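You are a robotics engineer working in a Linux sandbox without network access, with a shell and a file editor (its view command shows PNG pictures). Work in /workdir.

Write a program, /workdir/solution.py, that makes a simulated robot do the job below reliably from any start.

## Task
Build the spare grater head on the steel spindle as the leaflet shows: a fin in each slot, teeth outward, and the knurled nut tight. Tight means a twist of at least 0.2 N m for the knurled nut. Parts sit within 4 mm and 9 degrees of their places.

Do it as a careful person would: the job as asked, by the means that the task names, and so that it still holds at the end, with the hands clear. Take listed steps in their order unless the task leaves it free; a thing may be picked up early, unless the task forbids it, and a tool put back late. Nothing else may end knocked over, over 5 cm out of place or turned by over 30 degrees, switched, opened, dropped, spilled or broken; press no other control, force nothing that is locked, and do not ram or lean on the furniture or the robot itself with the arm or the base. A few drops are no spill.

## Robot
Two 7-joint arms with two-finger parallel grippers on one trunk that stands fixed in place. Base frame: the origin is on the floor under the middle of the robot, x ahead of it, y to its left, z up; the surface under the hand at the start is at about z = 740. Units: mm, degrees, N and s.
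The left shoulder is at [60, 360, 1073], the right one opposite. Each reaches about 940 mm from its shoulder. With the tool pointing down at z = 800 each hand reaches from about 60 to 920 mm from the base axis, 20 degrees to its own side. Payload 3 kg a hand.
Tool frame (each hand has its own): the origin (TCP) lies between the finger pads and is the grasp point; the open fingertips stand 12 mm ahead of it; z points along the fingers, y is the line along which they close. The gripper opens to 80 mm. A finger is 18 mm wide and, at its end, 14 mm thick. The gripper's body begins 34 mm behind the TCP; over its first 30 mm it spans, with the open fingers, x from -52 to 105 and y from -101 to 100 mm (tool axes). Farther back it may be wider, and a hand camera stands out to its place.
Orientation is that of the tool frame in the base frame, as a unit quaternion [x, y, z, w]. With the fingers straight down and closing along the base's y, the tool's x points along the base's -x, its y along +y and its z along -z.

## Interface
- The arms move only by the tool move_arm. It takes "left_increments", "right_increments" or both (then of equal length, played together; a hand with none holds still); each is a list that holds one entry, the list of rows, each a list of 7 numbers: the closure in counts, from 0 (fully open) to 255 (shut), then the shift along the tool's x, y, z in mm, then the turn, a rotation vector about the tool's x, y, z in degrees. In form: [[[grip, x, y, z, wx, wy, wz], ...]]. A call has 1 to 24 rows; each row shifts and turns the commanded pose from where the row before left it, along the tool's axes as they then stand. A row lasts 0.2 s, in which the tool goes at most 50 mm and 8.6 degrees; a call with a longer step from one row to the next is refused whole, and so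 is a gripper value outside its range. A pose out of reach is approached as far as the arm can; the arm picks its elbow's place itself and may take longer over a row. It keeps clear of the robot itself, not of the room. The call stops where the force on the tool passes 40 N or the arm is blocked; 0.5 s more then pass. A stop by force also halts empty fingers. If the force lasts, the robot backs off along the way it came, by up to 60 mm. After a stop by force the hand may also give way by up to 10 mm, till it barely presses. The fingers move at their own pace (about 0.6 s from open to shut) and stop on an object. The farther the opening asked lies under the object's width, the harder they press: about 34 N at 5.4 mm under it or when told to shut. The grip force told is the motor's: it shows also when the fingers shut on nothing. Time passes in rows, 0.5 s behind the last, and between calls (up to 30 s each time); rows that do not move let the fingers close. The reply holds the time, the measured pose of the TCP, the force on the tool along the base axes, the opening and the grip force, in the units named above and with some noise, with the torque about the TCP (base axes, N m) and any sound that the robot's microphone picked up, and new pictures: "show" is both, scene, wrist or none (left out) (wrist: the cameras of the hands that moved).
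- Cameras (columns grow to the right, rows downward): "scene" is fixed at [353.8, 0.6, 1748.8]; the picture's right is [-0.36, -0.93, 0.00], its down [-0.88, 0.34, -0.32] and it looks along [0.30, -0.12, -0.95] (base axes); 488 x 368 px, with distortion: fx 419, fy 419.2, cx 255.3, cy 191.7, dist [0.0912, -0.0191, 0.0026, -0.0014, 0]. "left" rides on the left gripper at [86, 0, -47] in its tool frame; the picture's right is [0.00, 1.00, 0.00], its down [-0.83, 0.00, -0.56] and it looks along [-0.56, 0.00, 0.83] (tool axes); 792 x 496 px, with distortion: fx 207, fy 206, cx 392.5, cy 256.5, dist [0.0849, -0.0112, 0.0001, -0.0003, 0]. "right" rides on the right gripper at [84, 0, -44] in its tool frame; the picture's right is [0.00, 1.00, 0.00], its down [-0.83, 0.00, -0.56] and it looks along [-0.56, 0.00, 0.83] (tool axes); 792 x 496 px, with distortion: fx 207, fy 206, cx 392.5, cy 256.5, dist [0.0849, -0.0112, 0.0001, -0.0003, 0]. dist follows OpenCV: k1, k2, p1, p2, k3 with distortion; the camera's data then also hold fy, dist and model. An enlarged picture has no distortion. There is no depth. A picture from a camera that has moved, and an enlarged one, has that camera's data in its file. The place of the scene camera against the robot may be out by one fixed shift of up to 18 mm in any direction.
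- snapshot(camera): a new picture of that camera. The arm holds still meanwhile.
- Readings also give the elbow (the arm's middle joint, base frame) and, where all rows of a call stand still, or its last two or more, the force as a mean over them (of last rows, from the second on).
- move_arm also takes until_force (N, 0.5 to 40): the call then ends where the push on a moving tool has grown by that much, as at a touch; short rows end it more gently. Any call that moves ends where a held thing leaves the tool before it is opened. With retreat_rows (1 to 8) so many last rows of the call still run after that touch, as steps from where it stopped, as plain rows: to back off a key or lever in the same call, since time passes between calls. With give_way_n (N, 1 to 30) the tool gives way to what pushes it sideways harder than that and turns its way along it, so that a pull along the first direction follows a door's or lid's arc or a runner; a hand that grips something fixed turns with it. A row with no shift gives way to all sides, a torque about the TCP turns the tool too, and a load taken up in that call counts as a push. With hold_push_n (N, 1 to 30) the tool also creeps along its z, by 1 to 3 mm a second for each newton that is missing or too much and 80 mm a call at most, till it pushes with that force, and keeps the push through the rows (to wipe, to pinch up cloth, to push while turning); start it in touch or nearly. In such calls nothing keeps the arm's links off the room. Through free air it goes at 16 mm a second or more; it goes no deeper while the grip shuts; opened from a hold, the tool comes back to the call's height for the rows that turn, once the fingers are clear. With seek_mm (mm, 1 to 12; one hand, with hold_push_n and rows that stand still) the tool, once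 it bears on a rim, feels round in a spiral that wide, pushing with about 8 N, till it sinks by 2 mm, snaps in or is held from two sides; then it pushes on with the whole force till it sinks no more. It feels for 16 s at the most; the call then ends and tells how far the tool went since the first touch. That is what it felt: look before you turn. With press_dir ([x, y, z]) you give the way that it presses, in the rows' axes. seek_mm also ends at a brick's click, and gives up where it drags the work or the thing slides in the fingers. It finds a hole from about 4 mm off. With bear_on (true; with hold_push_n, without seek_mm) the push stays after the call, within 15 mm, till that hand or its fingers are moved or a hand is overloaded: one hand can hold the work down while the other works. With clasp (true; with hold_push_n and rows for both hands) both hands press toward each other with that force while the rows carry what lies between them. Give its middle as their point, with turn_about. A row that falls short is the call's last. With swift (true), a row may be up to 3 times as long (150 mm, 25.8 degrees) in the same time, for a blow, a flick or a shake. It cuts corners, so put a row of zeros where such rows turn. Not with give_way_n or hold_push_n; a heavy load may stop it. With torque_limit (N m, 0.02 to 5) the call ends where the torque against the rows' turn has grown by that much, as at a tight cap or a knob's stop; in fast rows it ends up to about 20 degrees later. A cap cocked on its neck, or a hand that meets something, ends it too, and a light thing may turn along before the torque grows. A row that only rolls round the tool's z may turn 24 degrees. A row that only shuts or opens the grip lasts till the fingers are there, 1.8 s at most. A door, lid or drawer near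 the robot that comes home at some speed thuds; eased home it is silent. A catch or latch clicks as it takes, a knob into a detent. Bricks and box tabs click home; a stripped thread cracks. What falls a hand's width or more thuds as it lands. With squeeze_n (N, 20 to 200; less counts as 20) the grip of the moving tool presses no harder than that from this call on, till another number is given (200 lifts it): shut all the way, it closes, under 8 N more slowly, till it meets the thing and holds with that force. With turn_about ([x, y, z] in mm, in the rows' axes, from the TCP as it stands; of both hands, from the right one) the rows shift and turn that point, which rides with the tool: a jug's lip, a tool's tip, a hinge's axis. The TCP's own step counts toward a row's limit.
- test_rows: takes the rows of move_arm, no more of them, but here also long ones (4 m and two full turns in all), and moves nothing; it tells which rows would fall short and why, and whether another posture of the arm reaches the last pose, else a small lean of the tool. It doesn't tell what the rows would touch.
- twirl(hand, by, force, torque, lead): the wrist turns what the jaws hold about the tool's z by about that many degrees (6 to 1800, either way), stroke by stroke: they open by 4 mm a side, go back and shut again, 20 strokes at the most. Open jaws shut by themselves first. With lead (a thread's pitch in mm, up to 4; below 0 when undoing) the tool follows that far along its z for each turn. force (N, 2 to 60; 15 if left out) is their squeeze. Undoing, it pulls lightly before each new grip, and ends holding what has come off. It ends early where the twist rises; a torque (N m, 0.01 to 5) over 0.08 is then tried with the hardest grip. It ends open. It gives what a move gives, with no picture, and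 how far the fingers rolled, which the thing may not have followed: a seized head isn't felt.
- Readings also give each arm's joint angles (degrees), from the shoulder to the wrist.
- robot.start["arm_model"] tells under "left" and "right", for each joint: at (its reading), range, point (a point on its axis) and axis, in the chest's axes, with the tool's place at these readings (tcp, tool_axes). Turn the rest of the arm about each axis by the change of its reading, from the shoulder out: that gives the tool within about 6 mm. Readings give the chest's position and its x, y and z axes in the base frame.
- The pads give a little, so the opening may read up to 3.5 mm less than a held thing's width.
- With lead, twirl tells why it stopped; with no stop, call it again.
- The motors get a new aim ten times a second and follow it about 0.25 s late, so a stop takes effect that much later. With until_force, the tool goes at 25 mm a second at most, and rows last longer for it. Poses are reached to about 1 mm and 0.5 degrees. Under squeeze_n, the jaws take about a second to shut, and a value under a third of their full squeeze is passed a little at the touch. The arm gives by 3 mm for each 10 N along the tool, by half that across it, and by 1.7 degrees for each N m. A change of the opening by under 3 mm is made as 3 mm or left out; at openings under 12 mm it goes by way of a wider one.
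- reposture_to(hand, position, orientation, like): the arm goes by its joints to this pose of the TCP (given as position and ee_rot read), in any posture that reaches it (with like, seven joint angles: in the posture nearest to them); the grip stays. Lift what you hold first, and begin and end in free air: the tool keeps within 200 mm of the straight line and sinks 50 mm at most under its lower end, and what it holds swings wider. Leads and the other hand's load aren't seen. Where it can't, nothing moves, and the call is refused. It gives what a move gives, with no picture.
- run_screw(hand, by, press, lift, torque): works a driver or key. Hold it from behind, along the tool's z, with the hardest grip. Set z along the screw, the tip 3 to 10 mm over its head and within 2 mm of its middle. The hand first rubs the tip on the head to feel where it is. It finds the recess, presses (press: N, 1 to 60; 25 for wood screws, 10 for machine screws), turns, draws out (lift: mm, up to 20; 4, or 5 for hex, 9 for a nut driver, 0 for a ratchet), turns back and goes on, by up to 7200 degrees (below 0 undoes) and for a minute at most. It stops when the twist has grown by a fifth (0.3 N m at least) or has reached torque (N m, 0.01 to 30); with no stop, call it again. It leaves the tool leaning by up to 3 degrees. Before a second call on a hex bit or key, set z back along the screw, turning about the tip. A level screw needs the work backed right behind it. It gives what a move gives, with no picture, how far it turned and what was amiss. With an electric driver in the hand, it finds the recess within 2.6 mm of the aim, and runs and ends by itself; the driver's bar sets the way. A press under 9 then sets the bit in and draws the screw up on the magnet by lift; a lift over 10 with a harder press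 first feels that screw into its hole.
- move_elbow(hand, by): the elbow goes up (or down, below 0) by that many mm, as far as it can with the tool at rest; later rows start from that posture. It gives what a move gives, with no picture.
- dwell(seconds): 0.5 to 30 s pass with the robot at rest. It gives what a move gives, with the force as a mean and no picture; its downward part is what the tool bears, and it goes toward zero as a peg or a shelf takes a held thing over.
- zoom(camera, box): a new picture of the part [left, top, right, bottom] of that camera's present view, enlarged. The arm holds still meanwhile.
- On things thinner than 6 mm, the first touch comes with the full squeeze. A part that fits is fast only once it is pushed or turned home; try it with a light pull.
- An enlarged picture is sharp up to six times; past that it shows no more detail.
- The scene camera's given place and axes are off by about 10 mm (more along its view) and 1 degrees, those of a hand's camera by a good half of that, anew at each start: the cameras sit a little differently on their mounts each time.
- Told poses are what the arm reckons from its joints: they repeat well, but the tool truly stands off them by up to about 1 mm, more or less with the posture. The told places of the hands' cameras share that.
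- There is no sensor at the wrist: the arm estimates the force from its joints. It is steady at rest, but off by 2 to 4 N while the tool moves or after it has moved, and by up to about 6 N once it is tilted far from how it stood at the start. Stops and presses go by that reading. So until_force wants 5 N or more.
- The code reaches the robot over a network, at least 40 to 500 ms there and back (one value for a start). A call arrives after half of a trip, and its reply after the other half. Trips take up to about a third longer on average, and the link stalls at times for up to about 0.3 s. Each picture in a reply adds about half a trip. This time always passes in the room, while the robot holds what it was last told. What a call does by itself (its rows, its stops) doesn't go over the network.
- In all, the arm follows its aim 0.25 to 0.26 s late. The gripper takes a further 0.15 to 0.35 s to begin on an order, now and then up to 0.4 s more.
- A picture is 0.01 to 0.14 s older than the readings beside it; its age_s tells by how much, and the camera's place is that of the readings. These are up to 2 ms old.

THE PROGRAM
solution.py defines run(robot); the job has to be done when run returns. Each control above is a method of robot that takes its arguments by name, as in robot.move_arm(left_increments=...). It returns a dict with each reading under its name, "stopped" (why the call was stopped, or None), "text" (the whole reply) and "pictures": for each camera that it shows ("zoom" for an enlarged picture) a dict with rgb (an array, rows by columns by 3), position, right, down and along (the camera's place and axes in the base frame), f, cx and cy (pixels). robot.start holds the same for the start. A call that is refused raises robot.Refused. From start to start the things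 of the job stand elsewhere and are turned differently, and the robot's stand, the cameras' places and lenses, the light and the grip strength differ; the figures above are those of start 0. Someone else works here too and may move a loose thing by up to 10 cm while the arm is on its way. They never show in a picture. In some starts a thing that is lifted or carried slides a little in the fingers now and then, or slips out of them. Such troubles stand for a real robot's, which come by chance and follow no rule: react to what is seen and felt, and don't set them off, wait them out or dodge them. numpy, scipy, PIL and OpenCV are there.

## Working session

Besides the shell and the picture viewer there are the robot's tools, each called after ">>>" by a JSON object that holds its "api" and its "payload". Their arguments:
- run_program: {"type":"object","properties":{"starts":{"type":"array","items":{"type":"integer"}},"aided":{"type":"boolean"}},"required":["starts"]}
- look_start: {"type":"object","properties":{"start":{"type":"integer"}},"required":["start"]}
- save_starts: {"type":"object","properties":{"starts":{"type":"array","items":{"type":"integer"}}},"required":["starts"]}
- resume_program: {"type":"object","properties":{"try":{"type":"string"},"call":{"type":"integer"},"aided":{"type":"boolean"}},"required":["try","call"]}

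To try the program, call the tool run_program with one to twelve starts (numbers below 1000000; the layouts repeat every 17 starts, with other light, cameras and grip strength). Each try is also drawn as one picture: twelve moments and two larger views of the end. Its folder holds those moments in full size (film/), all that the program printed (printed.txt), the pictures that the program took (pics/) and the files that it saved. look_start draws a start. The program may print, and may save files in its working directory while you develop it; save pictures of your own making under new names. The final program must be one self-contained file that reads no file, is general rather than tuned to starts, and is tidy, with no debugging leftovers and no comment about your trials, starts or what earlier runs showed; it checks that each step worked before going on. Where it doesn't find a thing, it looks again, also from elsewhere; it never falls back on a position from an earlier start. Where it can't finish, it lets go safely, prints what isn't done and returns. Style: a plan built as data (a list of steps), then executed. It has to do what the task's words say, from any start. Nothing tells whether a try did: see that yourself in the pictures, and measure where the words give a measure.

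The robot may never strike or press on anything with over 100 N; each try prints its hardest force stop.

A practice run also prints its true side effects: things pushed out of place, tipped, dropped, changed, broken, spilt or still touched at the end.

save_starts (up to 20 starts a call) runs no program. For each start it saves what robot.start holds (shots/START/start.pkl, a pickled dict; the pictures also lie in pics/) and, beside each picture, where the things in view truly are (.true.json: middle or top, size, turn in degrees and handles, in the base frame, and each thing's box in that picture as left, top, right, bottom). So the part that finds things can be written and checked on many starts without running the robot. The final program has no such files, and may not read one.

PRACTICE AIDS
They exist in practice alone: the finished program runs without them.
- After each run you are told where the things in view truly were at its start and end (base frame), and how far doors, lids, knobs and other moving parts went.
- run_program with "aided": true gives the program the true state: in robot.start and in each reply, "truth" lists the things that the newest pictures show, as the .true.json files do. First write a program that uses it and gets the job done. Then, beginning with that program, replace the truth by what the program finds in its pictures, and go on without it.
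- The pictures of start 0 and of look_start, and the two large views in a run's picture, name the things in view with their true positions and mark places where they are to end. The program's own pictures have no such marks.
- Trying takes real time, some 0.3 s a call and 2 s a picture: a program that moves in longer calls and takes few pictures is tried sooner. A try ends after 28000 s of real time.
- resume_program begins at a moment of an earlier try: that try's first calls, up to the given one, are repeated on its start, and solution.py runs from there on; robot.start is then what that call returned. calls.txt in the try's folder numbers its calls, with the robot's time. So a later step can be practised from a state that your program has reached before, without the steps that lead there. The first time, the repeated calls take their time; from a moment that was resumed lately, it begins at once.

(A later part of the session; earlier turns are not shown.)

```bash
cd /workdir && cat dev/src/a_geometry.py dev/src/b_hand.py dev/src/g_cell.py
```

```text
"""Builds the spare grater head on the steel spindle, guided by the two hand cameras.

Lengths are in mm and angles in degrees.  A tool pose is [x, y, z, yaw, lean]: at yaw 0 the
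camera is on the robot's side of the fingers, and a positive lean raises the camera.
"""
from collections import Counter
from contextlib import suppress
from copy import copy
from dataclasses import dataclass
from functools import cached_property
from itertools import product

import cv2
import numpy as np
from scipy.optimize import least_squares
from scipy.spatial.transform import Rotation


class Trouble(Exception):
    """Something did not go as planned; the step may be tried again."""


class NoWay(Trouble):
    """No pose was found that is both clear and in reach."""


# ---------------------------------------------------------------- geometry

def frame(place=(0, 0, 0), yaw=0.0, pitch=0.0):
    T = np.eye(4)
    cy, sy, cp, sp = (f(np.radians(a)) for a in (yaw, pitch) for f in (np.cos, np.sin))
    T[:3, :3] = [[cy * cp, -sy, cy * sp], [sy * cp, cy, sy * sp], [-sp, 0, cp]]
    T[:3, 3] = place
    return T


def frame_of(axes, place):
    u, _, vt = np.linalg.svd(axes)
    T = frame(place)
    T[:3, :3] = u @ vt
    return T


def nudge(step):
    """The frame of a shift followed by a rotation vector."""
    T = frame(step[:3])
    T[:3, :3] = cv2.Rodrigues(np.radians(step[3:6]))[0]
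    return T


def inverse(T):
    return np.linalg.inv(T)


def carry(T, points):
    return np.asarray(points, float) @ T[:3, :3].T + T[:3, 3]


def tool_frame(pose):
    return frame(pose[:3], pose[3], 180 + pose[4])


def yaw_of(T):
    return np.degrees(np.arctan2(-T[0, 1], T[1, 1]))


def heading(yaw):
    return frame(yaw=yaw)[:3, 0]


def bearing(vector):
    return np.degrees(np.arctan2(vector[1], vector[0]))


def wrap(angle, period=360.0):
    return (angle + period / 2) % period - period / 2


def raised(pose, by):
    return pose + [0, 0, by, 0, 0]


def lattice(low, high, spacing=8.0):
    """Points that fill a box."""
    axes = [np.linspace(a, b, int(np.ceil((b - a) / spacing)) + 1) for a, b in zip(low, high)]
    return np.stack(np.meshgrid(*axes), -1).reshape(-1, 3)


def pose_for(point, in_tool, yaw, lean):
    """The tool pose that brings a point of the tool frame to a point of the room."""
    return np.r_[point - carry(tool_frame([0, 0, 0, yaw, lean]), in_tool), yaw, lean]


# ---------------------------------------------------------------- cameras and arms

def camera_frame(picture):
    return frame_of(np.stack([picture[k] for k in ('right', 'down', 'along')], 1), picture['position'])


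class Lens:
    def __init__(self, picture):
        self.size = np.array(picture['rgb'].shape[1::-1])
        self.focal = np.array([picture['f'], picture.get('fy', picture['f'])])
        self.centre = np.array([picture['cx'], picture['cy']])
        self.distortion = np.array(picture.get('dist', np.zeros(5)), float)

    def pixels(self, points):
        """Where points of the camera frame show; points behind the camera land far outside."""
        xy = points[..., :2] / np.maximum(points[..., 2:], 1e-3)
        if self.distortion.any():
            k1, k2, p1, p2, _ = self.distortion
            x, y = xy[..., 0], xy[..., 1]
            r2 = np.minimum(x * x + y * y, 5.0)
            scale = 1 + k1 * r2 + k2 * r2 * r2 + 2 * (p1 * y + p2 * x)
            xy = np.stack([x * scale + p2 * r2, y * scale + p1 * r2], -1)
        return xy * self.focal + self.centre

    def rays(self, pixels):
        xy = (pixels - self.centre) / self.focal
        for _ in range(12):
            rays = np.concatenate([xy, np.ones_like(xy[..., :1])], -1)
            xy = xy + 0.8 * (pixels - self.pixels(rays)) / self.focal
        return rays

    def inside(self, pixels, border=0):
        return ((pixels >= border) & (pixels <= self.size - 1 - border)).all(-1)


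class View:
    """A picture of a hand camera, with the place of the tool when it was taken."""

    def __init__(self, hand, picture):
        self.hand = hand
        self.rgb = picture['rgb']
        self.lens = Lens(picture)
        self.tool = camera_frame(picture) @ inverse(hand.told_mount)
        self.opening = hand.opening
        self.shade = cv2.GaussianBlur(np.sqrt(self.rgb.astype(np.float32) * 255), (0, 0), 1.1)

    @cached_property
    def edge_tensor(self):
        """At half size: the edges' doubled angles as vectors, of length one where they are strong."""
        small = cv2.GaussianBlur(self.shade, (0, 0), 1.3)[::2, ::2]
        gy, gx = np.gradient(small, axis=(0, 1))
        tensor = np.stack([(gx * gx - gy * gy).sum(2), 2 * (gx * gy).sum(2)], 2)
        return tensor / ((gx * gx + gy * gy).sum(2, keepdims=True) + 30)

    @property
    def camera(self):
        return self.tool @ self.hand.mount

    def pixels(self, points):
        return self.lens.pixels(carry(inverse(self.camera), points))


def finger_points(opening, closed):
    """Points of the tool frame that the fingers sweep as they shut."""
    one = np.vstack([lattice((-7, closed / 2, 12), (7, opening / 2 + 14, 12), 4),
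                     lattice((-9, closed / 2, -6), (9, opening / 2 + 14, 10), 4),
                     lattice((-10, closed / 2, -34), (10, opening / 2 + 26, -14))])
    return np.vstack([one, one * [1, -1, 1]])


FINGERTIP, FLANGE = 12.0, (0, 0, -207)
BALL = np.array([p for p in lattice([-1] * 3, [1] * 3, 0.2) if p @ p < 1.01 and p[2] < 0.01])
BODY = np.vstack([lattice((-24, -102, -100), (24, 102, -34)), lattice((-52, -21, -85), (-24, 21, -45)),
                  lattice((-30, 0, -155), (30, 96, -100)), lattice((-16, -102, -118), (16, 0, -100)),
                  *(50 * BALL[BALL[:, 2] > -0.01] - [0, 0, z] for z in range(105, 260, 20))])


class Hand:
    ROW_SHIFT, ROW_TURN, MOST_ROWS = 45.0, 8.0, 24

    def __init__(self, robot, side):
        self.robot, self.side = robot, side
        self.reading = robot.start
        picture = robot.start['pictures'].get(side) or robot.snapshot(camera=side)['pictures'][side]
        self.lens = Lens(picture)
        self.told_mount = inverse(self.tool) @ camera_frame(picture)
        self.mount = self.told_mount
        self.shoulder = np.add(robot.start['chest position'], robot.start['arm_model'][side]['point'][0])
        self.outward = np.sign(self.shoulder[1])
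        self.roll_range = np.sort(-self.outward * np.array(robot.start['arm_model'][side]['range'][6]))
        self.grip = 0
        self.hold = None
        self.losses = []            # where things slipped out
        self.posture = None         # the joints' angles while it waits
        self.pad_views = []
        self.table_tint = None
        self.resync()

    @property
    def tool(self):
        return frame_of(Rotation.from_quat(self.reading[self.side + '_ee_rot']).as_matrix(),
                        self.reading[self.side + '_position'])

    @property
    def opening(self):
        return self.reading[self.side + '_opening']

    @property
    def joints(self):
        return self.reading[self.side + '_joint angles']

    @property
    def elbow(self):
        return np.array(self.reading[self.side + '_elbow'])

    def wrist(self, pose):
        """The middle of the wrist and the angle of its last joint, for an elbow that is up."""
        tool = tool_frame(pose)
        flange = carry(tool, FLANGE)
        x, y, _ = (self.shoulder + [0, 0, 200] - flange) @ tool[:3, :3]
        upright = bearing(pose[:3] - self.shoulder) - pose[3]
        return flange + 88 * tool[:3, :2] @ (x, y) / np.hypot(x, y), upright + wrap(bearing((x, -y)) - upright)

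    def bend(self, pose):
        """By how much the tool points down from the forearm.  Near nothing, the wrist may turn over."""
        arm = self.wrist(pose)[0] - self.shoulder
        out, stretch = heading(bearing(arm)), np.linalg.norm(arm)
        slope = np.arccos(min(1, (stretch ** 2 + 393 ** 2 - 327 ** 2) / (2 * 393 * stretch))) - np.arcsin(arm[2] / stretch)
        along = tool_frame(pose)[:3, 2]
        return np.degrees(np.arctan2(-along[2], along @ out) - slope) - 12

    def strain(self, pose):
        """How near a pose is to the arm's limits; it is out of reach above one."""
        wrist, roll = self.wrist(pose)
        low, high = self.roll_range
        stretch = np.linalg.norm(wrist - self.shoulder)
        return max(stretch / 717, 260 / stretch, 1 - self.bend(pose) / 150, abs(2 * roll - low - high) / (high - low - 12))

    def yaws(self, point, step, first=0.0):
        """Of the yaws so many degrees apart, those that the last joint may allow at a point."""
        low, high = bearing(point - self.shoulder) - np.flip(self.roll_range)
        return np.arange(low + (first - low) % step, high, step)

    def outline(self, pose, extra=(0, 0, 0)):
        """Points of the room that the hand and the arm take up, with further ones of the tool frame."""
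        eye = self.mount[:3, 3]
        camera = np.vstack([eye + lattice((-16, -16, -20), (20, 16, 14)), np.linspace((28, 0, -103), eye, 10)])
        wrist = self.wrist(pose)[0]
        forearm = [70 * BALL + wrist + share * (self.shoulder + [0, 0, 100] - wrist) for share in (0, 0.15, 0.3)]
        elbow = (self.shoulder[0], wrist[1] + 105 * self.outward, self.shoulder[2] + 320)
        return np.vstack([carry(tool_frame(pose), np.vstack([BODY * [1, self.outward, 1], camera, extra])), *forearm, elbow])

    def can_follow(self, poses):
        turns = np.linalg.norm(np.diff([self.pose, *poses], axis=0)[:, 3:], axis=1)
        step = max(30, turns.sum() / (self.MOST_ROWS - len(poses)))
        frames = [tool_frame(p) for a, b, turn in zip([self.pose, *poses], poses, turns)
                  for p in np.linspace(a, b, 2 + int(turn / step))[1:]]
        verdict = self.robot.test_rows(**{self.side + '_increments': [self.rows(frames)]})['text']
        self.verdict = verdict  #DEV
        return 'every row is in reach' in verdict

    @property
    def measured_pose(self):
        """Its yaw counts the full turns that the last joint has made."""
        tool = self.tool
        yaw = yaw_of(tool)
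        pose = np.r_[tool[:3, 3], yaw, np.degrees(np.arctan2(-tool[:3, 2] @ heading(yaw), -tool[2, 2]))]
        return pose + [0, 0, 0, 360 * round((self.wrist(pose)[1] + self.outward * self.joints[6]) / 360), 0]

    def resync(self):
        """Takes the measured pose as the commanded one, as the robot does after a stop."""
        self.aim, self.pose = self.tool, self.measured_pose

    def rows(self, frames):
        steps = [inverse(a) @ b for a, b in zip([self.aim] + frames, frames)]
        return [[self.grip, *map(float, T[:3, 3]),
                 *map(float, Rotation.from_matrix(T[:3, :3]).as_rotvec(degrees=True))] for T in steps]

    def send(self, rows, **options):
        """Plays rows.  Tells what cut them short, if anything did."""
        self.reading = self.robot.move_arm(**{self.side + '_increments': [rows]}, **options)
        if 'left the tool' in (self.reading['stopped'] or '') or self.hold and self.opening < 0.4:
            log('SLIP', getattr(self.hold.thing, 'name', 'fin') if self.hold else None, self.tool[:3, 3], self.reading['clock'])  #DEV
            self.lose()
            raise Trouble(f'what the {self.side} hand held has slipped out')
        return self.reading['stopped'] or next((key for key in self.reading if 'out of reach' in key), None)

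    def lose(self):
        self.hold = None
        self.losses.append(self.tool[:3, 3])
        self.resync()

    def move(self, goal, shift=ROW_SHIFT, **options):
        """Goes straight to a pose.  Tells what cut the way short, if anything did."""
        span = goal - self.pose
        count = max(np.linalg.norm(span[:3]) / shift, np.linalg.norm(span[3:]) / self.ROW_TURN, 1)
        poses = np.linspace(self.pose, goal, int(np.ceil(count)) + 1)[1:]
        for first in range(0, len(poses), self.MOST_ROWS):
            batch = poses[first:first + self.MOST_ROWS]
            hindrance = self.send(self.rows([tool_frame(pose) for pose in batch]), **options)
            if hindrance:
                return hindrance
            self.aim, self.pose = tool_frame(batch[-1]), batch[-1]
        return None

    def go(self, goal, shift=ROW_SHIFT):
        hindrance = self.move(goal, shift)
        if hindrance:
            self.resync()
            raise Trouble(f'the {self.side} arm was held up ({hindrance})')

    def settle(self, pose, point=(0, 0, 0), swing=1.5, within=0.25):
        """Brings a point of the tool to where this pose has it.

        The joints stick on very short moves, so each correction comes in anew from above and aside.
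        """
        aim = pose
        for _ in range(4):
            self.go(aim + [0, swing, 3, 0, 0], shift=12)
            self.go(aim, shift=1.5)
            miss = carry(tool_frame(pose), point) - carry(self.tool, point)
            log('   settle', miss)  #DEV
            if np.hypot(*miss[:2]) < within:
                break
            aim = aim + [*miss, 0, 0]

    def sink(self, by, shift=2.0):
        """Goes down by so much, or till it touches something.  Tells whether it went all the way."""
        hindrance = self.move(raised(self.pose, -by), shift, until_force=6)
        if hindrance:
            self.pose = raised(self.pose, self.tool[2, 3] - self.pose[2])
            self.aim = tool_frame(self.pose)
        return not hindrance

    def rise(self, by, shift=ROW_SHIFT):
        self.go(raised(self.pose, by), shift)

    def press(self, shift=(0, 0, 0), rows=6, **options):
        """Presses the fingertips down on what they touch, while the tool goes by a level shift."""
        frames = [frame(share * np.array(shift)) @ self.aim for share in np.linspace(0, 1, rows + 1)[1:]]
        self.send(self.rows(frames), hold_push_n=8, press_dir=[float(v) for v in -self.aim[2, :3]], **options)
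        self.resync()

    def reposture(self, pose):
        """Goes to a pose by the joints, into the posture that the arm has while it waits."""
        tool = tool_frame(pose)
        self.reading = self.robot.reposture_to(hand=self.side, position=tool[:3, 3].tolist(), like=self.posture,
                                               orientation=Rotation.from_matrix(tool[:3, :3]).as_quat().tolist())
        self.resync()

    def raise_elbow(self):
        """Lifts the elbow if it has drifted to one side."""
        aside = heading(bearing(carry(self.tool, FLANGE) - self.shoulder) + 90)
        if abs(aside @ (self.elbow - self.shoulder)) > 45:
            before = aside @ (self.elbow - self.shoulder)  #DEV
            self.reading = self.robot.move_elbow(hand=self.side, by=200)
            log('elbow', before, aside @ (self.elbow - self.shoulder))  #DEV

    def ask(self, opening):
        self.grip = int(round(255 * (1 - opening / 80)))

    def jaws(self, opening, squeeze=200):
        self.ask(opening)
        self.send([[self.grip, 0, 0, 0, 0, 0, 0]], squeeze_n=squeeze)

    def release(self, opening):
        self.jaws(opening)
        self.hold = None

    def snapshot(self):
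        return View(self, self.robot.snapshot(camera=self.side)['pictures'][self.side])

    def zoom(self, points):
        """An enlarged picture that holds these points of the room."""
        pixels = self.lens.pixels(carry(inverse(self.tool @ self.mount), points))
        low, high = pixels.min(0), pixels.max(0)
        size = self.lens.size * np.clip(((high - low + 6) / self.lens.size).max(), 1 / 6, 0.9)
        corner = np.clip((low + high - size) / 2, 0, self.lens.size - 1 - size)
        box = [int(v) for v in (*corner, *(corner + size))]
        return View(self, self.robot.zoom(camera=self.side, box=box)['pictures']['zoom'])


# ---------------------------------------------------------------- moving about

@dataclass
class Hold:
    """How a thing sits in a hand: its origin in the tool frame, the lean that makes it upright,
    and its yaw less the tool's."""
    thing: object
    numbers: np.ndarray
    bulk: np.ndarray

    @classmethod
    def of(cls, thing, tool, place, bulk):
        """The fingers draw a thing's middle between them as they shut."""
        T = inverse(tool) @ place
        origin = T[:3, 3] - [0, carry(T, bulk.mean(0))[1], 0]
        return cls(thing, np.r_[origin, bearing((-T[2, 2], T[0, 2])), bearing((T[1, 1], T[1, 0]))], bulk)

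    @staticmethod
    def frame_for(numbers):
        return frame(numbers[:3], 0, -180 - numbers[3]) @ frame(yaw=numbers[4])

    @property
    def frame(self):
        return self.frame_for(self.numbers)

    @property
    def points(self):
        return carry(self.frame, self.bulk)

    def pose(self, origin, yaw):
        return pose_for(origin, self.numbers[:3], yaw, self.numbers[3])

    def resting(self, spot, yaw, lean):
        """The pose that has the thing touch down on a spot."""
        pose = pose_for(spot, self.points.mean(0), yaw, lean)
        return raised(pose, spot[2] - carry(tool_frame(pose), self.points)[:, 2].min())


@dataclass
class Way:
    """A way to do something: the hand travels to the first pose and goes straight to the others."""
    hand: Hand
    poses: list
    fingers: np.ndarray
    rank: float = 0
    thing: object = None
    sight: np.ndarray = None        # a point that the camera has to see from the first two poses

    @cached_property
    def strain(self):
        return max(map(self.hand.strain, self.poses))


class Cell:
    """Both hands and the table.  One hand works at a time; the other waits at its side."""
    WAITING = {'right': np.array([590.0, -335, 1100, 0, 0]), 'left': np.array([470.0, 370, 1100, 0, 0])}
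    EASY_REACH = (530.0, 620.0)

    def __init__(self, robot):
        self.robot = robot
        self.hands = [Hand(robot, side) for side in ('right', 'left')]
        self.bench = Bench(wall=self.hands[0].shoulder[1] - 150)

    def drawn_in(self, hand, pose):
        """The pose shifted so that the wrist is at an easy distance from the shoulder, and off the wall."""
        out = (carry(tool_frame(pose), FLANGE) - hand.shoulder) * [1, 1, 0]
        reach = np.linalg.norm(out)
        pose = pose + [*(out * (np.clip(reach, *self.EASY_REACH) / reach - 1)), 0, 0]
        return pose + [0, max(0, self.bench.wall + 40 - hand.outline(pose)[:, 1].min()), 0, 0, 0]

    def route(self, hand, goal):
        """Poses that lead up, over everything and down to a goal.  Large turns are made at an easy reach."""
        stops = [hand.pose, goal]
        turn = np.linalg.norm((goal - hand.pose)[3:])
        if turn > 30:
            stops[1:1] = [self.drawn_in(hand, pose) for pose in np.linspace(hand.pose, goal, 2 + int(turn / 70))]
        level = 1060
        if self.bench.clutter is not None:
            heights = self.bench.heights()
            extra = finger_points(hand.opening, hand.opening)
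            extra = np.vstack([extra, hand.hold.points]) if hand.hold else extra
            level = 10 + max(pose[2] + heights.lift_needed(hand.outline(pose, extra))[3]
                             for a, b in zip(stops, stops[1:])
                             for pose in np.linspace(a, b, 2 + int(np.linalg.norm((b - a) * [1, 1, 0, 2, 2]) / 25)))
        poses = [hand.pose, *(raised(pose, max(0, level - pose[2])) for pose in stops), goal]
        return [b for a, b in zip(poses, poses[1:]) if np.linalg.norm(b - a) > 0.01]

    def follow(self, hand, goal):
        """The elbow may swing out as the hand turns, so the nearer it is to the wall, the shorter are the moves."""
        for leg, pose in enumerate(self.route(hand, goal)):
            share = 0
            while share < 1:
                if leg or share:
                    hand.raise_elbow()
                    hand.resync()
                span, room = pose - hand.pose, max(20, hand.elbow[1] - self.bench.wall - 75)
                share = min(1, room / (1 + 0.3 * abs(span[1]) + 2.5 * np.linalg.norm(span[3:])))
                hand.go(hand.pose + share * span)
                if hand.elbow[1] < self.bench.wall + 125: log('near wall', hand.elbow, self.bench.wall, hand.pose)  #DEV

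    def park(self, hand):
        if np.linalg.norm(hand.pose - self.WAITING[hand.side]) > 10:
            self.follow(hand, self.WAITING[hand.side])

    def straighten(self, hand):
        """Brings an arm back by its joints if it has got into a posture from which no row leads home."""
        home = self.WAITING[hand.side]
        if hand.posture and np.linalg.norm(hand.pose - home) > 10 and not hand.can_follow(self.route(hand, home)):
            hand.move(raised(hand.pose, max(0, home[2] - hand.pose[2])))
            hand.reposture(home)

    def busy_hand(self):
        return next((hand for hand in self.hands if hand.hold), None)

    def losses(self):
        return [point for hand in self.hands for point in hand.losses]

    def other(self, hand):
        return self.hands[hand is self.hands[0]]

    def travel(self, hand, goal):
        self.park(self.other(hand))
        self.follow(hand, goal)
        log('at', hand.side, goal, hand.joints, hand.reading['clock'])  #DEV

    def clearance(self, way, heights):
        """The room left round the hand all along a way; none if it is out of reach or its sight is barred."""
        hand = way.hand
        if way.strain > 1 or way.sight is not None and any(
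                self.bench.hides(way.sight, carry(tool_frame(pose), hand.mount[:3, 3])) for pose in way.poses[:2]):
            return 0
        points = np.vstack([hand.outline(pose, way.fingers) for pose in way.poses])
        ahead, aside, above = (points - self.WAITING[self.other(hand).side][:3]).T
        barred = (ahead < 130) & (aside * hand.outward < 125) & (above > -60) | (points[:, 1] < self.bench.wall)
        return 0 if barred.any() else heights.clearance(points)

    def rate(self, ways, heights):
        """Those of these ways that are clear, each after its clearance, the best first."""
        rated = [(self.clearance(way, heights), way) for way in ways]
        return sorted((entry for entry in rated if entry[0]),
                      key=lambda entry: (-min(entry[0], 6), entry[1].rank, max(0.8, entry[1].strain) - entry[0] / 200))

    def choose(self, ways, heights, what):
        """The best of these ways that is clear and that the arm can follow."""
        for _, way in self.rate(ways, heights)[:15]:
            self.park(self.other(way.hand))
            if way.hand.can_follow(self.route(way.hand, way.poses[0]) + way.poses[1:]):
                log('chose', what, way.hand.side, way.poses[-1], 'clear', _, 'strain', way.strain)  #DEV
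                return way
            log('  rejected', way.hand.side, way.poses[-1], way.hand.verdict)  #DEV
        raise NoWay(f'there is no clear way to {what}')
```

```bash
cd /workdir && cat dev/src/c_shapes.py dev/src/d_fit.py; cat dev/x_head.py dev/x_side.py dev/rec.py dev/build.sh dev/ed.py
```

```text
# ---------------------------------------------------------------- shapes
# A shape gives the edges that an eye sees of it: rows of a point and the edge's direction.

def line(a, b, spacing=1.5):
    a, b = np.array(a, float), np.array(b, float)
    count = max(2, int(np.linalg.norm(b - a) / spacing))
    points = a + (np.arange(count)[:, None] + 0.5) / count * (b - a)
    return np.hstack([points, np.tile((b - a) / np.linalg.norm(b - a), (count, 1))])


def ring(radius, z):
    a = np.linspace(0, 2 * np.pi, int(18 + 3 * radius), endpoint=False)
    return np.stack([radius * np.cos(a), radius * np.sin(a), z + 0 * a, -np.sin(a), np.cos(a), 0 * a], 1)


def path(corners, spacing=1.5):
    return np.vstack([line(a, b, spacing) for a, b in zip(corners, corners[1:])])


def rectangle(half_x, half_y, z, spacing=1.5):
    return path([(i * half_x, j * half_y, z) for i, j in ((1, 1), (-1, 1), (-1, -1), (1, -1), (1, 1))], spacing)


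def moved(T, edges):
    return np.hstack([carry(T, edges[:, :3]), edges[:, 3:] @ T[:3, :3].T])


class Turned:
    """A body of revolution about z: its (radius, z) profile from the bottom up, and further edges."""

    def __init__(self, profile, *marks):
        self.profile = np.array(profile, float)
        self.marks = marks
        self.radius, self.height = self.profile.max(0)

    def drum(self):
        """The widest piece alone, with its middle at the origin; and the height of that middle."""
        low, high = self.profile[self.profile[:, 0] > self.radius - 0.3, 1]
        return Turned([(self.radius, (low - high) / 2), (self.radius, (high - low) / 2)]), (low + high) / 2

    def flanks(self, eye):
        for (r0, z0), (r1, z1) in zip(self.profile, self.profile[1:]):
            if z1 - z0 > 2:
                cosine = (r0 + (r1 - r0) / (z1 - z0) * (eye[2] - z0)) / np.hypot(*eye[:2])
                for side in (-1, 1) if abs(cosine) < 1 else ():
                    out = heading(bearing(eye) + side * np.degrees(np.arccos(cosine)))
                    yield line(r0 * out + [0, 0, z0], r1 * out + [0, 0, z1])

    def edges(self, eye):
        edges = np.vstack([*(ring(r, z) for r, z in self.profile), *self.flanks(eye), *self.marks])
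        sight = eye - edges[:, :3]
        steps = np.arange(1.0, 90.0, 1.5)[:, None, None]
        x, y, z = (edges[:, :3] + steps * sight / np.linalg.norm(sight, axis=1, keepdims=True)).T
        radius = np.interp(z, self.profile[:, 1], self.profile[:, 0], left=0, right=0)
        return edges[~(np.hypot(x, y) < radius - 0.15).any(1)]


class Domed(Turned):
    """A turned body with a piece of a ball on top."""

    def __init__(self, profile, ball_radius, ball_z, *marks):
        super().__init__(profile, *marks)
        self.ball_radius, self.ball = ball_radius, np.array([0, 0, ball_z])

    def edges(self, eye):
        edges, sight = super().edges(eye), eye - self.ball
        facing = frame(self.ball, bearing(sight), bearing((sight[2], np.hypot(*sight[:2]))))
        skyline = moved(facing, ring(self.ball_radius, self.ball_radius ** 2 / np.linalg.norm(sight)))
        passing = edges[:, :3] + 6 * (eye - edges[:, :3]) / np.linalg.norm(sight)
        behind = (passing[:, 2] > self.height) & (np.linalg.norm(passing - self.ball, axis=1) < self.ball_radius)
        return np.vstack([edges[~behind], skyline[skyline[:, 2] > self.height]])


class Flat:
    """A shape whose edges are the same from wherever it is seen."""

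    def __init__(self, *marks):
        self.marks = np.vstack(marks)

    def edges(self, eye):
        return self.marks


def pads(opening):
    """The sharp edges of both finger pads, in the tool frame."""
    edges = np.vstack([line((-8.7, 2.5, -6.6), (-8.7, 7.5, -6.6), 0.5), line((-6, 8.02, -7), (7, 8.02, -7)),
                       line((8.77, 9.4, -6), (8.77, 9.4, 6), 0.8), line((6.75, 7.5, 10.1), (6.75, 2.5, 10.1), 0.5)])
    edges[:, 1] += opening / 2
    shape = Flat(edges, edges * [1, -1, 1, 1, -1, 1])
    shape.on_fingers = True
    return shape


SLOT_EDGES = path([(14, 1.23, 14), (23.7, 1.23, 14), (23.7, -1.23, 14), (14, -1.23, 14)])
STAND_SHAPE = Turned([(13.9, 11.6), (13.9, 43.9), (4.5, 44), (4.5, 64), (12, 64.05), (12, 68.1)],
                     rectangle(39.95, 39.95, 10.6, 3))
PLATE_SHAPE = Turned([(29.05, 0), (29.05, 4)], ring(7.5, 4))
HUB_SHAPE = Turned([(27.95, 0.4), (27.8, 14)], rectangle(5.57, 5.57, 0.4), rectangle(5.57, 5.57, 14),
                   *(moved(frame(yaw=a), SLOT_EDGES) for a in range(0, 360, 45)))
CAP_SHAPE = Turned([(20.5, 0), (20.5, 11.9), (12, 18)], ring(3.2, 18))
WASHER_SHAPE = Turned([(11, 0), (11, 2.5)], ring(3.35, 2.5))
NUT_SHAPE = Domed([(8, 0), (8, 4), (13.5, 4.05), (13.5, 15)], 17.9, 2.1, ring(3.9, 0), ring(12.4, 15.05))

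FIN_OUTLINE = np.array([(13, 0), (13, 10.4), (17.5, 10.5), (20, 13.3), (22.5, 16.5), (24.2, 20.2), (25.4, 24), (25.8, 28.3),
                        (25.4, 32.3), (24.4, 36.3), (22.6, 40), (20.5, 43.5), (17.3, 46.3), (13.8, 48.5), (10, 49.5),
                        (5, 50), (5, 56), (0, 56)])
FIN_MIDDLE = np.array([12.9, 0, 28])
FIN_BULK = lattice((0, -1, 0), (25.8, 1, 56))
FIN_FACE = [(6, 0, 3), (10, 0, 14), (3, 0, 28), (22, 0, 28), (10, 0, 42), (3, 0, 52)]
FIN_IN_HUB = frame((10, 0, 4))
HOLDER_SLOTS = [frame((-6.5, y, 4)) for y in range(-133, 134, 38)]


class Fin:
    """The edges of a fin down to that height.  Its origin is the foot of its spine, and its teeth point along x."""

    def __init__(self, lowest):
        rim = np.vstack([FIN_OUTLINE, (0, 0), FIN_OUTLINE[0]])
        sides = [path(np.insert(rim, 1, y, axis=1)) for y in (-0.75, 0.75)]
        ends = [line((u, -0.4, v), (u, 0.4, v), 0.08) for u, v in FIN_OUTLINE[[0, -1]]]
        edges = np.vstack(sides + ends)
        self.marks = edges[edges[:, 2] >= lowest]

    def edges(self, eye):
        sight, y, along = eye - self.marks[:, :3], self.marks[:, 1], self.marks[:, 3:]
        rim_shows = sight[:, 0] * along[:, 2] - sight[:, 2] * along[:, 0] >= 0
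        return self.marks[rim_shows | (y * eye[1] > 3)]


class Holder:
    """The fin holder, with a fin standing in one slot or with open slots."""

    def __init__(self, standing=None, open_slots=()):
        self.standing = standing
        self.marks = [moved(HOLDER_SLOTS[fin] @ frame((6.5, 0, 0)), rectangle(7.2, 1.1, 10, 0.5)) for fin in open_slots]

    def edges(self, eye):
        near = 25 * np.sign(eye[0])
        edges = [rectangle(24.8, 154.8, 14, 2), line((near, -155, 0.3), (near, 155, 0.3), 2), *self.marks]
        if self.standing is not None:
            slot = HOLDER_SLOTS[self.standing]
            edges.append(moved(slot, Fin(11).edges(carry(inverse(slot), eye))))
        return np.vstack(edges)


def spindle_shape(lowest):
    """The spindle down to that height above the table."""
    thread = [(2.9, max(lowest, 134.05)), (2.9, 157), (2, 158)]
    return Turned([(4.8, lowest), (4.8, 134)] + thread if lowest < 134 else thread)


# ---------------------------------------------------------------- fitting shapes to pictures

class Sight:
    """The edges of a shape as one picture should show them, and the edges found near them."""

    def __init__(self, view, shape, seen_as):
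        self.view = view
        edges = shape.edges(inverse(seen_as)[:3, 3])
        points = carry(seen_as, edges[:, :3])
        pixels = view.lens.pixels(points)
        along = view.lens.pixels(carry(seen_as, edges[:, :3] + 0.1 * edges[:, 3:])) - pixels
        shown = view.lens.inside(pixels, 4)
        if not getattr(shape, 'on_fingers', False):
            shown &= ~behind_fingers(view, points)
        self.points, self.pixels = edges[shown, :3], pixels[shown]
        self.along = along[shown] / np.linalg.norm(along[shown], axis=1, keepdims=True)
        self.across = self.along[:, ::-1] * [1, -1]
        if len(self.points) < 12:
            raise Trouble('a thing is out of view')

    def hunt(self, reach):
        """The shift of the whole outline, up to so many pixels, that lies best on edges; and how well."""
        tensor = self.view.edge_tensor
        steps = np.arange(-(reach // 2), reach // 2 + 1, dtype=int)
        every = slice(None, None, len(self.points) // 200 + 1)
        u, v = np.rint(self.pixels[every] / 2).astype(int).T
        nx, ny = self.across[every].T
        rows = np.clip(v + steps[:, None, None], 0, tensor.shape[0] - 1)
        columns = np.clip(u + steps[None, :, None], 0, tensor.shape[1] - 1)
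        weights = np.stack([nx * nx - ny * ny, 2 * nx * ny], 1).astype(np.float32)
        score = np.einsum('abnk,nk->ab', tensor[rows, columns], weights) / len(u)
        row, column = np.unravel_index(score.argmax(), score.shape)
        return 2.0 * np.array([steps[column], steps[row]]), score.max()

    def match(self, reach, shift=0.0):
        """Finds the sharpest edge across each point, rather a near one than a far one."""
        offsets = np.arange(-reach - 2, reach + 2.1, 0.5)
        grid = (self.pixels + shift)[:, None] + offsets[:, None] * self.across[:, None]
        strips = [(grid + t * self.along[:, None]).astype(np.float32) for t in (-2, 0, 2)]
        profile = np.mean([cv2.remap(self.view.shade, g, None, cv2.INTER_LINEAR, borderMode=cv2.BORDER_REPLICATE)
                           for g in strips], 0)
        slope = np.linalg.norm(profile[:, 4:] - profile[:, :-4], axis=2)
        peak = (slope[:, 1:-1] >= slope[:, :-2]) & (slope[:, 1:-1] >= slope[:, 2:])
        best = (slope[:, 1:-1] * peak * np.exp(-0.5 * (offsets[3:-3] / reach) ** 2)).argmax(1)
        each = np.arange(len(best))
        before, at, after = (slope[each, best + k] for k in range(3))
        fine = np.clip(0.25 * (before - after) / np.minimum(before - 2 * at + after, -1e-6), -0.5, 0.5)
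        self.found = self.pixels + shift + (offsets[best + 3] + fine)[:, None] * self.across
        self.weight = peak[each, best] * np.clip((at - 2) / 8, 0, 1)

    def misses(self, seen_as):
        return ((self.view.lens.pixels(carry(seen_as, self.points)) - self.found) * self.across).sum(1)


def behind_fingers(view, points):
    """Which points of the camera frame the fingers or the gripper's body hide."""
    eye, points = view.hand.mount[:3, 3], carry(view.hand.mount, points)
    hidden = np.zeros(len(points), bool)
    for x in (20, 10, 5, 0, -5, -10):
        share = (eye[0] - x) / np.maximum(eye[0] - points[:, 0], 1e-6)
        _, y, z = (eye + share[:, None] * (points - eye)).T
        out = abs(y) - view.opening / 2
        finger = (x < 15) & (z < 12.6) & (out > -0.4) & (out < 15.5 + np.clip(-6 - z, 0, 13))
        hidden |= (share < 1) & (finger | (z < -33) & (abs(y) < 106))
    return hidden


def fit(scene, start, spread, hunt=0, reaches=(8, 5, 3)):
    """Adjusts numbers till the shapes of a scene lie on the edges of their pictures.

    scene(numbers) lists (view, shape, the shape's frame in the camera frame); spread tells how far
    each number may be from its start.  Gives the numbers and the least share of edges found.
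    """
    start, spread = np.array(start, float), np.array(spread, float)
    numbers, strayed = start, np.zeros(len(start))
    for stage, reach in enumerate(reaches):
        sights = [Sight(*entry) for entry in scene(numbers)]
        for sight in sights:
            sight.match(reach, sight.hunt(hunt)[0] if hunt and not stage else 0.0)

        def residuals(scaled):
            misses = np.concatenate([s.weight * s.misses(entry[2]) for s, entry in zip(sights, scene(start + scaled * spread))])
            soft = reach / 4 if stage else 10.0
            return np.r_[np.sign(misses) * soft * np.sqrt(np.log1p((misses / soft) ** 2)) / 2, scaled]

        strayed = least_squares(residuals, strayed, max_nfev=25, xtol=1e-4).x
        numbers = start + spread * strayed
    shares = [np.mean((abs(s.misses(entry[2])) < 1.5) & (s.weight > 0.25)) for s, entry in zip(sights, scene(numbers))]
    return numbers, min(shares)


def measure(views, shape, guess, spread, hunt=30):
    """Where a shape is, and the share of its edges that show there.

    The spread is that of a nudge of the guess.  The arm is a little off its told place in each
    picture; the last picture counts as the true one.
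    """
    def scene(numbers):
        place, slack = guess @ nudge(numbers), [*numbers[6:].reshape(-1, 3), np.zeros(3)]
        return [(view, shape, inverse(view.camera) @ frame(astray) @ place) for view, astray in zip(views, slack)]

    spread = spread + [0.2] * 3 * (len(views) - 1)
    numbers, share = fit(scene, np.zeros(len(spread)), spread, hunt)
    return guess @ nudge(numbers), share


def best_of(views, shape, guesses, count=10):
    """Where a shape is, if it lies near one of many guesses; and the share of its edges that show there."""
    def promise(guess):
        return sum(Sight(view, shape, inverse(view.camera) @ guess).hunt(60)[1] for view in views)

    fits = [measure(views, shape, guess, [12] * 3 + [8] * 3, 60) for guess in sorted(guesses, key=promise)[-count:]]
    return max(fits, key=lambda found: found[1])



class Resumed:
    def __init__(s, r, st):
        s.r = r; base = pickle.load(open(f'/workdir/shots/{st}/start.pkl', 'rb'))
        s.start = {**base, **{k: v for k, v in r.start.items() if k != 'pictures'}, 'pictures': {}}
    def __getattr__(s, k): return getattr(s.r, k)
def resumed_job(robot, st, run):
    job = Job(Resumed(robot, st))
    for r in pickle.load(open(f'/workdir/runs/{run}/rec.pkl', 'rb')):
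        job.hands[r['side'] == 'left'].mount = r['mount']
    return job
def true_fins(robot, cam):
    return [t for t in robot.snapshot(camera=cam)['truth'] if t['name'] == 'toothed fin']
def nearest_fin(robot, hand, p):
    t = min(true_fins(robot, hand.side), key=lambda t: np.linalg.norm(np.subtract(t['centre'], p)))
    return t['centre'], t['yaw'], t['tilt'], t['foot_top_z']
def restored_job(robot, run, filled, fins, hub_yaw=0, last_survey=False):
    st = int(run.split('start')[-1]); job = resumed_job(robot, st % 17, run); b = job.bench
    sv = []
    for r in pickle.load(open(f'/workdir/runs/{run}/rec.pkl', 'rb')):
        if r['tag'] == 'survey':
            h = job.hands[r['side'] == 'left']; C = r['tool'] @ r['told_mount']
            v = View(h, dict(rgb=cv2.imdecode(r['png'], 1), position=C[:3, 3], right=C[:3, 0], down=C[:3, 1], along=C[:3, 2], f=r['f'][0], fy=r['f'][1], cx=r['c'][0], cy=r['c'][1], dist=r['dist']))
            v.tool, v.opening = r['tool'], r['opening']; sv.append(v)
    for r in pickle.load(open(f'/workdir/runs/{run}/rec.pkl', 'rb')): job.hands[r['side'] == 'left'].told_mount = r['told_mount']
    l = [x for x in open(f'/workdir/runs/{run}/log.txt') if x.startswith('stand')][-1]; n = [float(x) for x in l[l.index('[') + 1:l.index(']')].split()]
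    b.places['stand'] = frame(n[6:9], n[9]); b.table = n[8]; b.read(sv[:4]); b.surveys = 1
    b.mounted = [PLATE, HUB]; b.filled = list(SLOT_ANGLES[:filled]); b.fins = list(fins)
    for p in b.mounted: b.places.pop(p, None)
    b.hub = frame(b.on_spindle(73.5)[:3, 3], hub_yaw)
    return job

def _run(robot):
    job = restored_job(robot, '045_start63', 2, [1, 2, 3, 4, 5, 6]); hand, viewer = job.hands
    hand.grip = 255; hand.hold = Hold(6, np.array([-21.58, 0.18, 41.27, 0.23, -179.68]), FIN_BULK)
    viewer.jaws(80)
    job.travel(viewer, pose_for(np.add(job.MEETING, (0, 265 * viewer.outward, 55)), viewer.mount[:3, 3], -90 * viewer.outward, -15))
    hand.go(np.array([*job.MEETING, 0, 0]))
    keep('side', viewer.zoom(around(hand.tool, 45, 65, -25)), hold=hand.hold.numbers, held=hand.tool)
    keep('side', viewer.snapshot(), hold=hand.hold.numbers, held=hand.tool)
    print(hand.tool[:3, 3], hand.opening, [t for t in robot.snapshot(camera='left')['truth'] if t['name'] == 'toothed fin' and t['centre'][2] > 900])
    hand.go(job.WAITING['right']); job.park(viewer)


# ---- dev only: records every view and a log
import pickle, traceback, time
np.set_printoptions(precision=2, suppress=True, linewidth=250)
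REC, LOG, TRUTH = [], [], [None]
def log(*a):
    LOG.append(' '.join('%.2f' % x if isinstance(x, float) else str(x).replace('\n', ' / ') for x in a))
def keep(tag, v, **kw):
    ok, buf = cv2.imencode('.png', v.rgb)
    L = v.lens
    REC.append(dict(tag=tag, side=v.hand.side, png=buf, tool=v.tool, opening=v.opening, told_mount=v.hand.told_mount, mount=v.hand.mount,
                    f=L.focal, c=L.centre, dist=L.distortion, line=len(LOG), truth=TRUTH[0], **kw))
    return v
class Spy:
    def __init__(s, r): s.r = r; s.n = 0
    def __getattr__(s, k):
        a = getattr(s.r, k)
        if k in ('start', 'Refused'): return a
        def f(**kw):
            o = a(**kw); s.n += 1
            if k in ('zoom', 'snapshot'): TRUTH[0] = o.get('truth')
            tail = o.get('text', '').split('chest axes')[-1][50:]
            odd = {q: o[q] for q in o if 'sound' in q and o[q]}
            if k == 'move_arm' and ((o.get('stopped') and 'until_force' not in kw) or odd): log('!! call', s.n, o.get('stopped'), odd, tail[:300])
            return o
        return f
_run = run
def run(robot):
    try: _run(Spy(robot))
    except Exception: log('CRASH', traceback.format_exc()); print(traceback.format_exc()[-600:])
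    finally:
        log('cpu', time.process_time())
        pickle.dump(REC, open('rec.pkl', 'wb')); open('log.txt', 'w').write('\n'.join(LOG) + '\n')
#!/bin/bash
cd /workdir
if [ "$1" = final ]; then cat dev/src/*.py | grep -v '#DEV$' > solution.py; else cat dev/src/*.py dev/rec.py > solution.py; fi
python3 -m py_compile solution.py && wc -l solution.py
def sub(p,a,b,n=1):
    s=open('/workdir/dev/src/'+p).read(); assert s.count(a)==n,(p,a,s.count(a)); open('/workdir/dev/src/'+p,'w').write(s.replace(a,b))
def between(p,a,z,b):
    s=open('/workdir/dev/src/'+p).read(); assert s.count(a)==1,(p,a,s.count(a)); i=s.index(a); j=s.index(z,i) if z else len(s)
    open('/workdir/dev/src/'+p,'w').write(s[:i]+b+s[j:])
```

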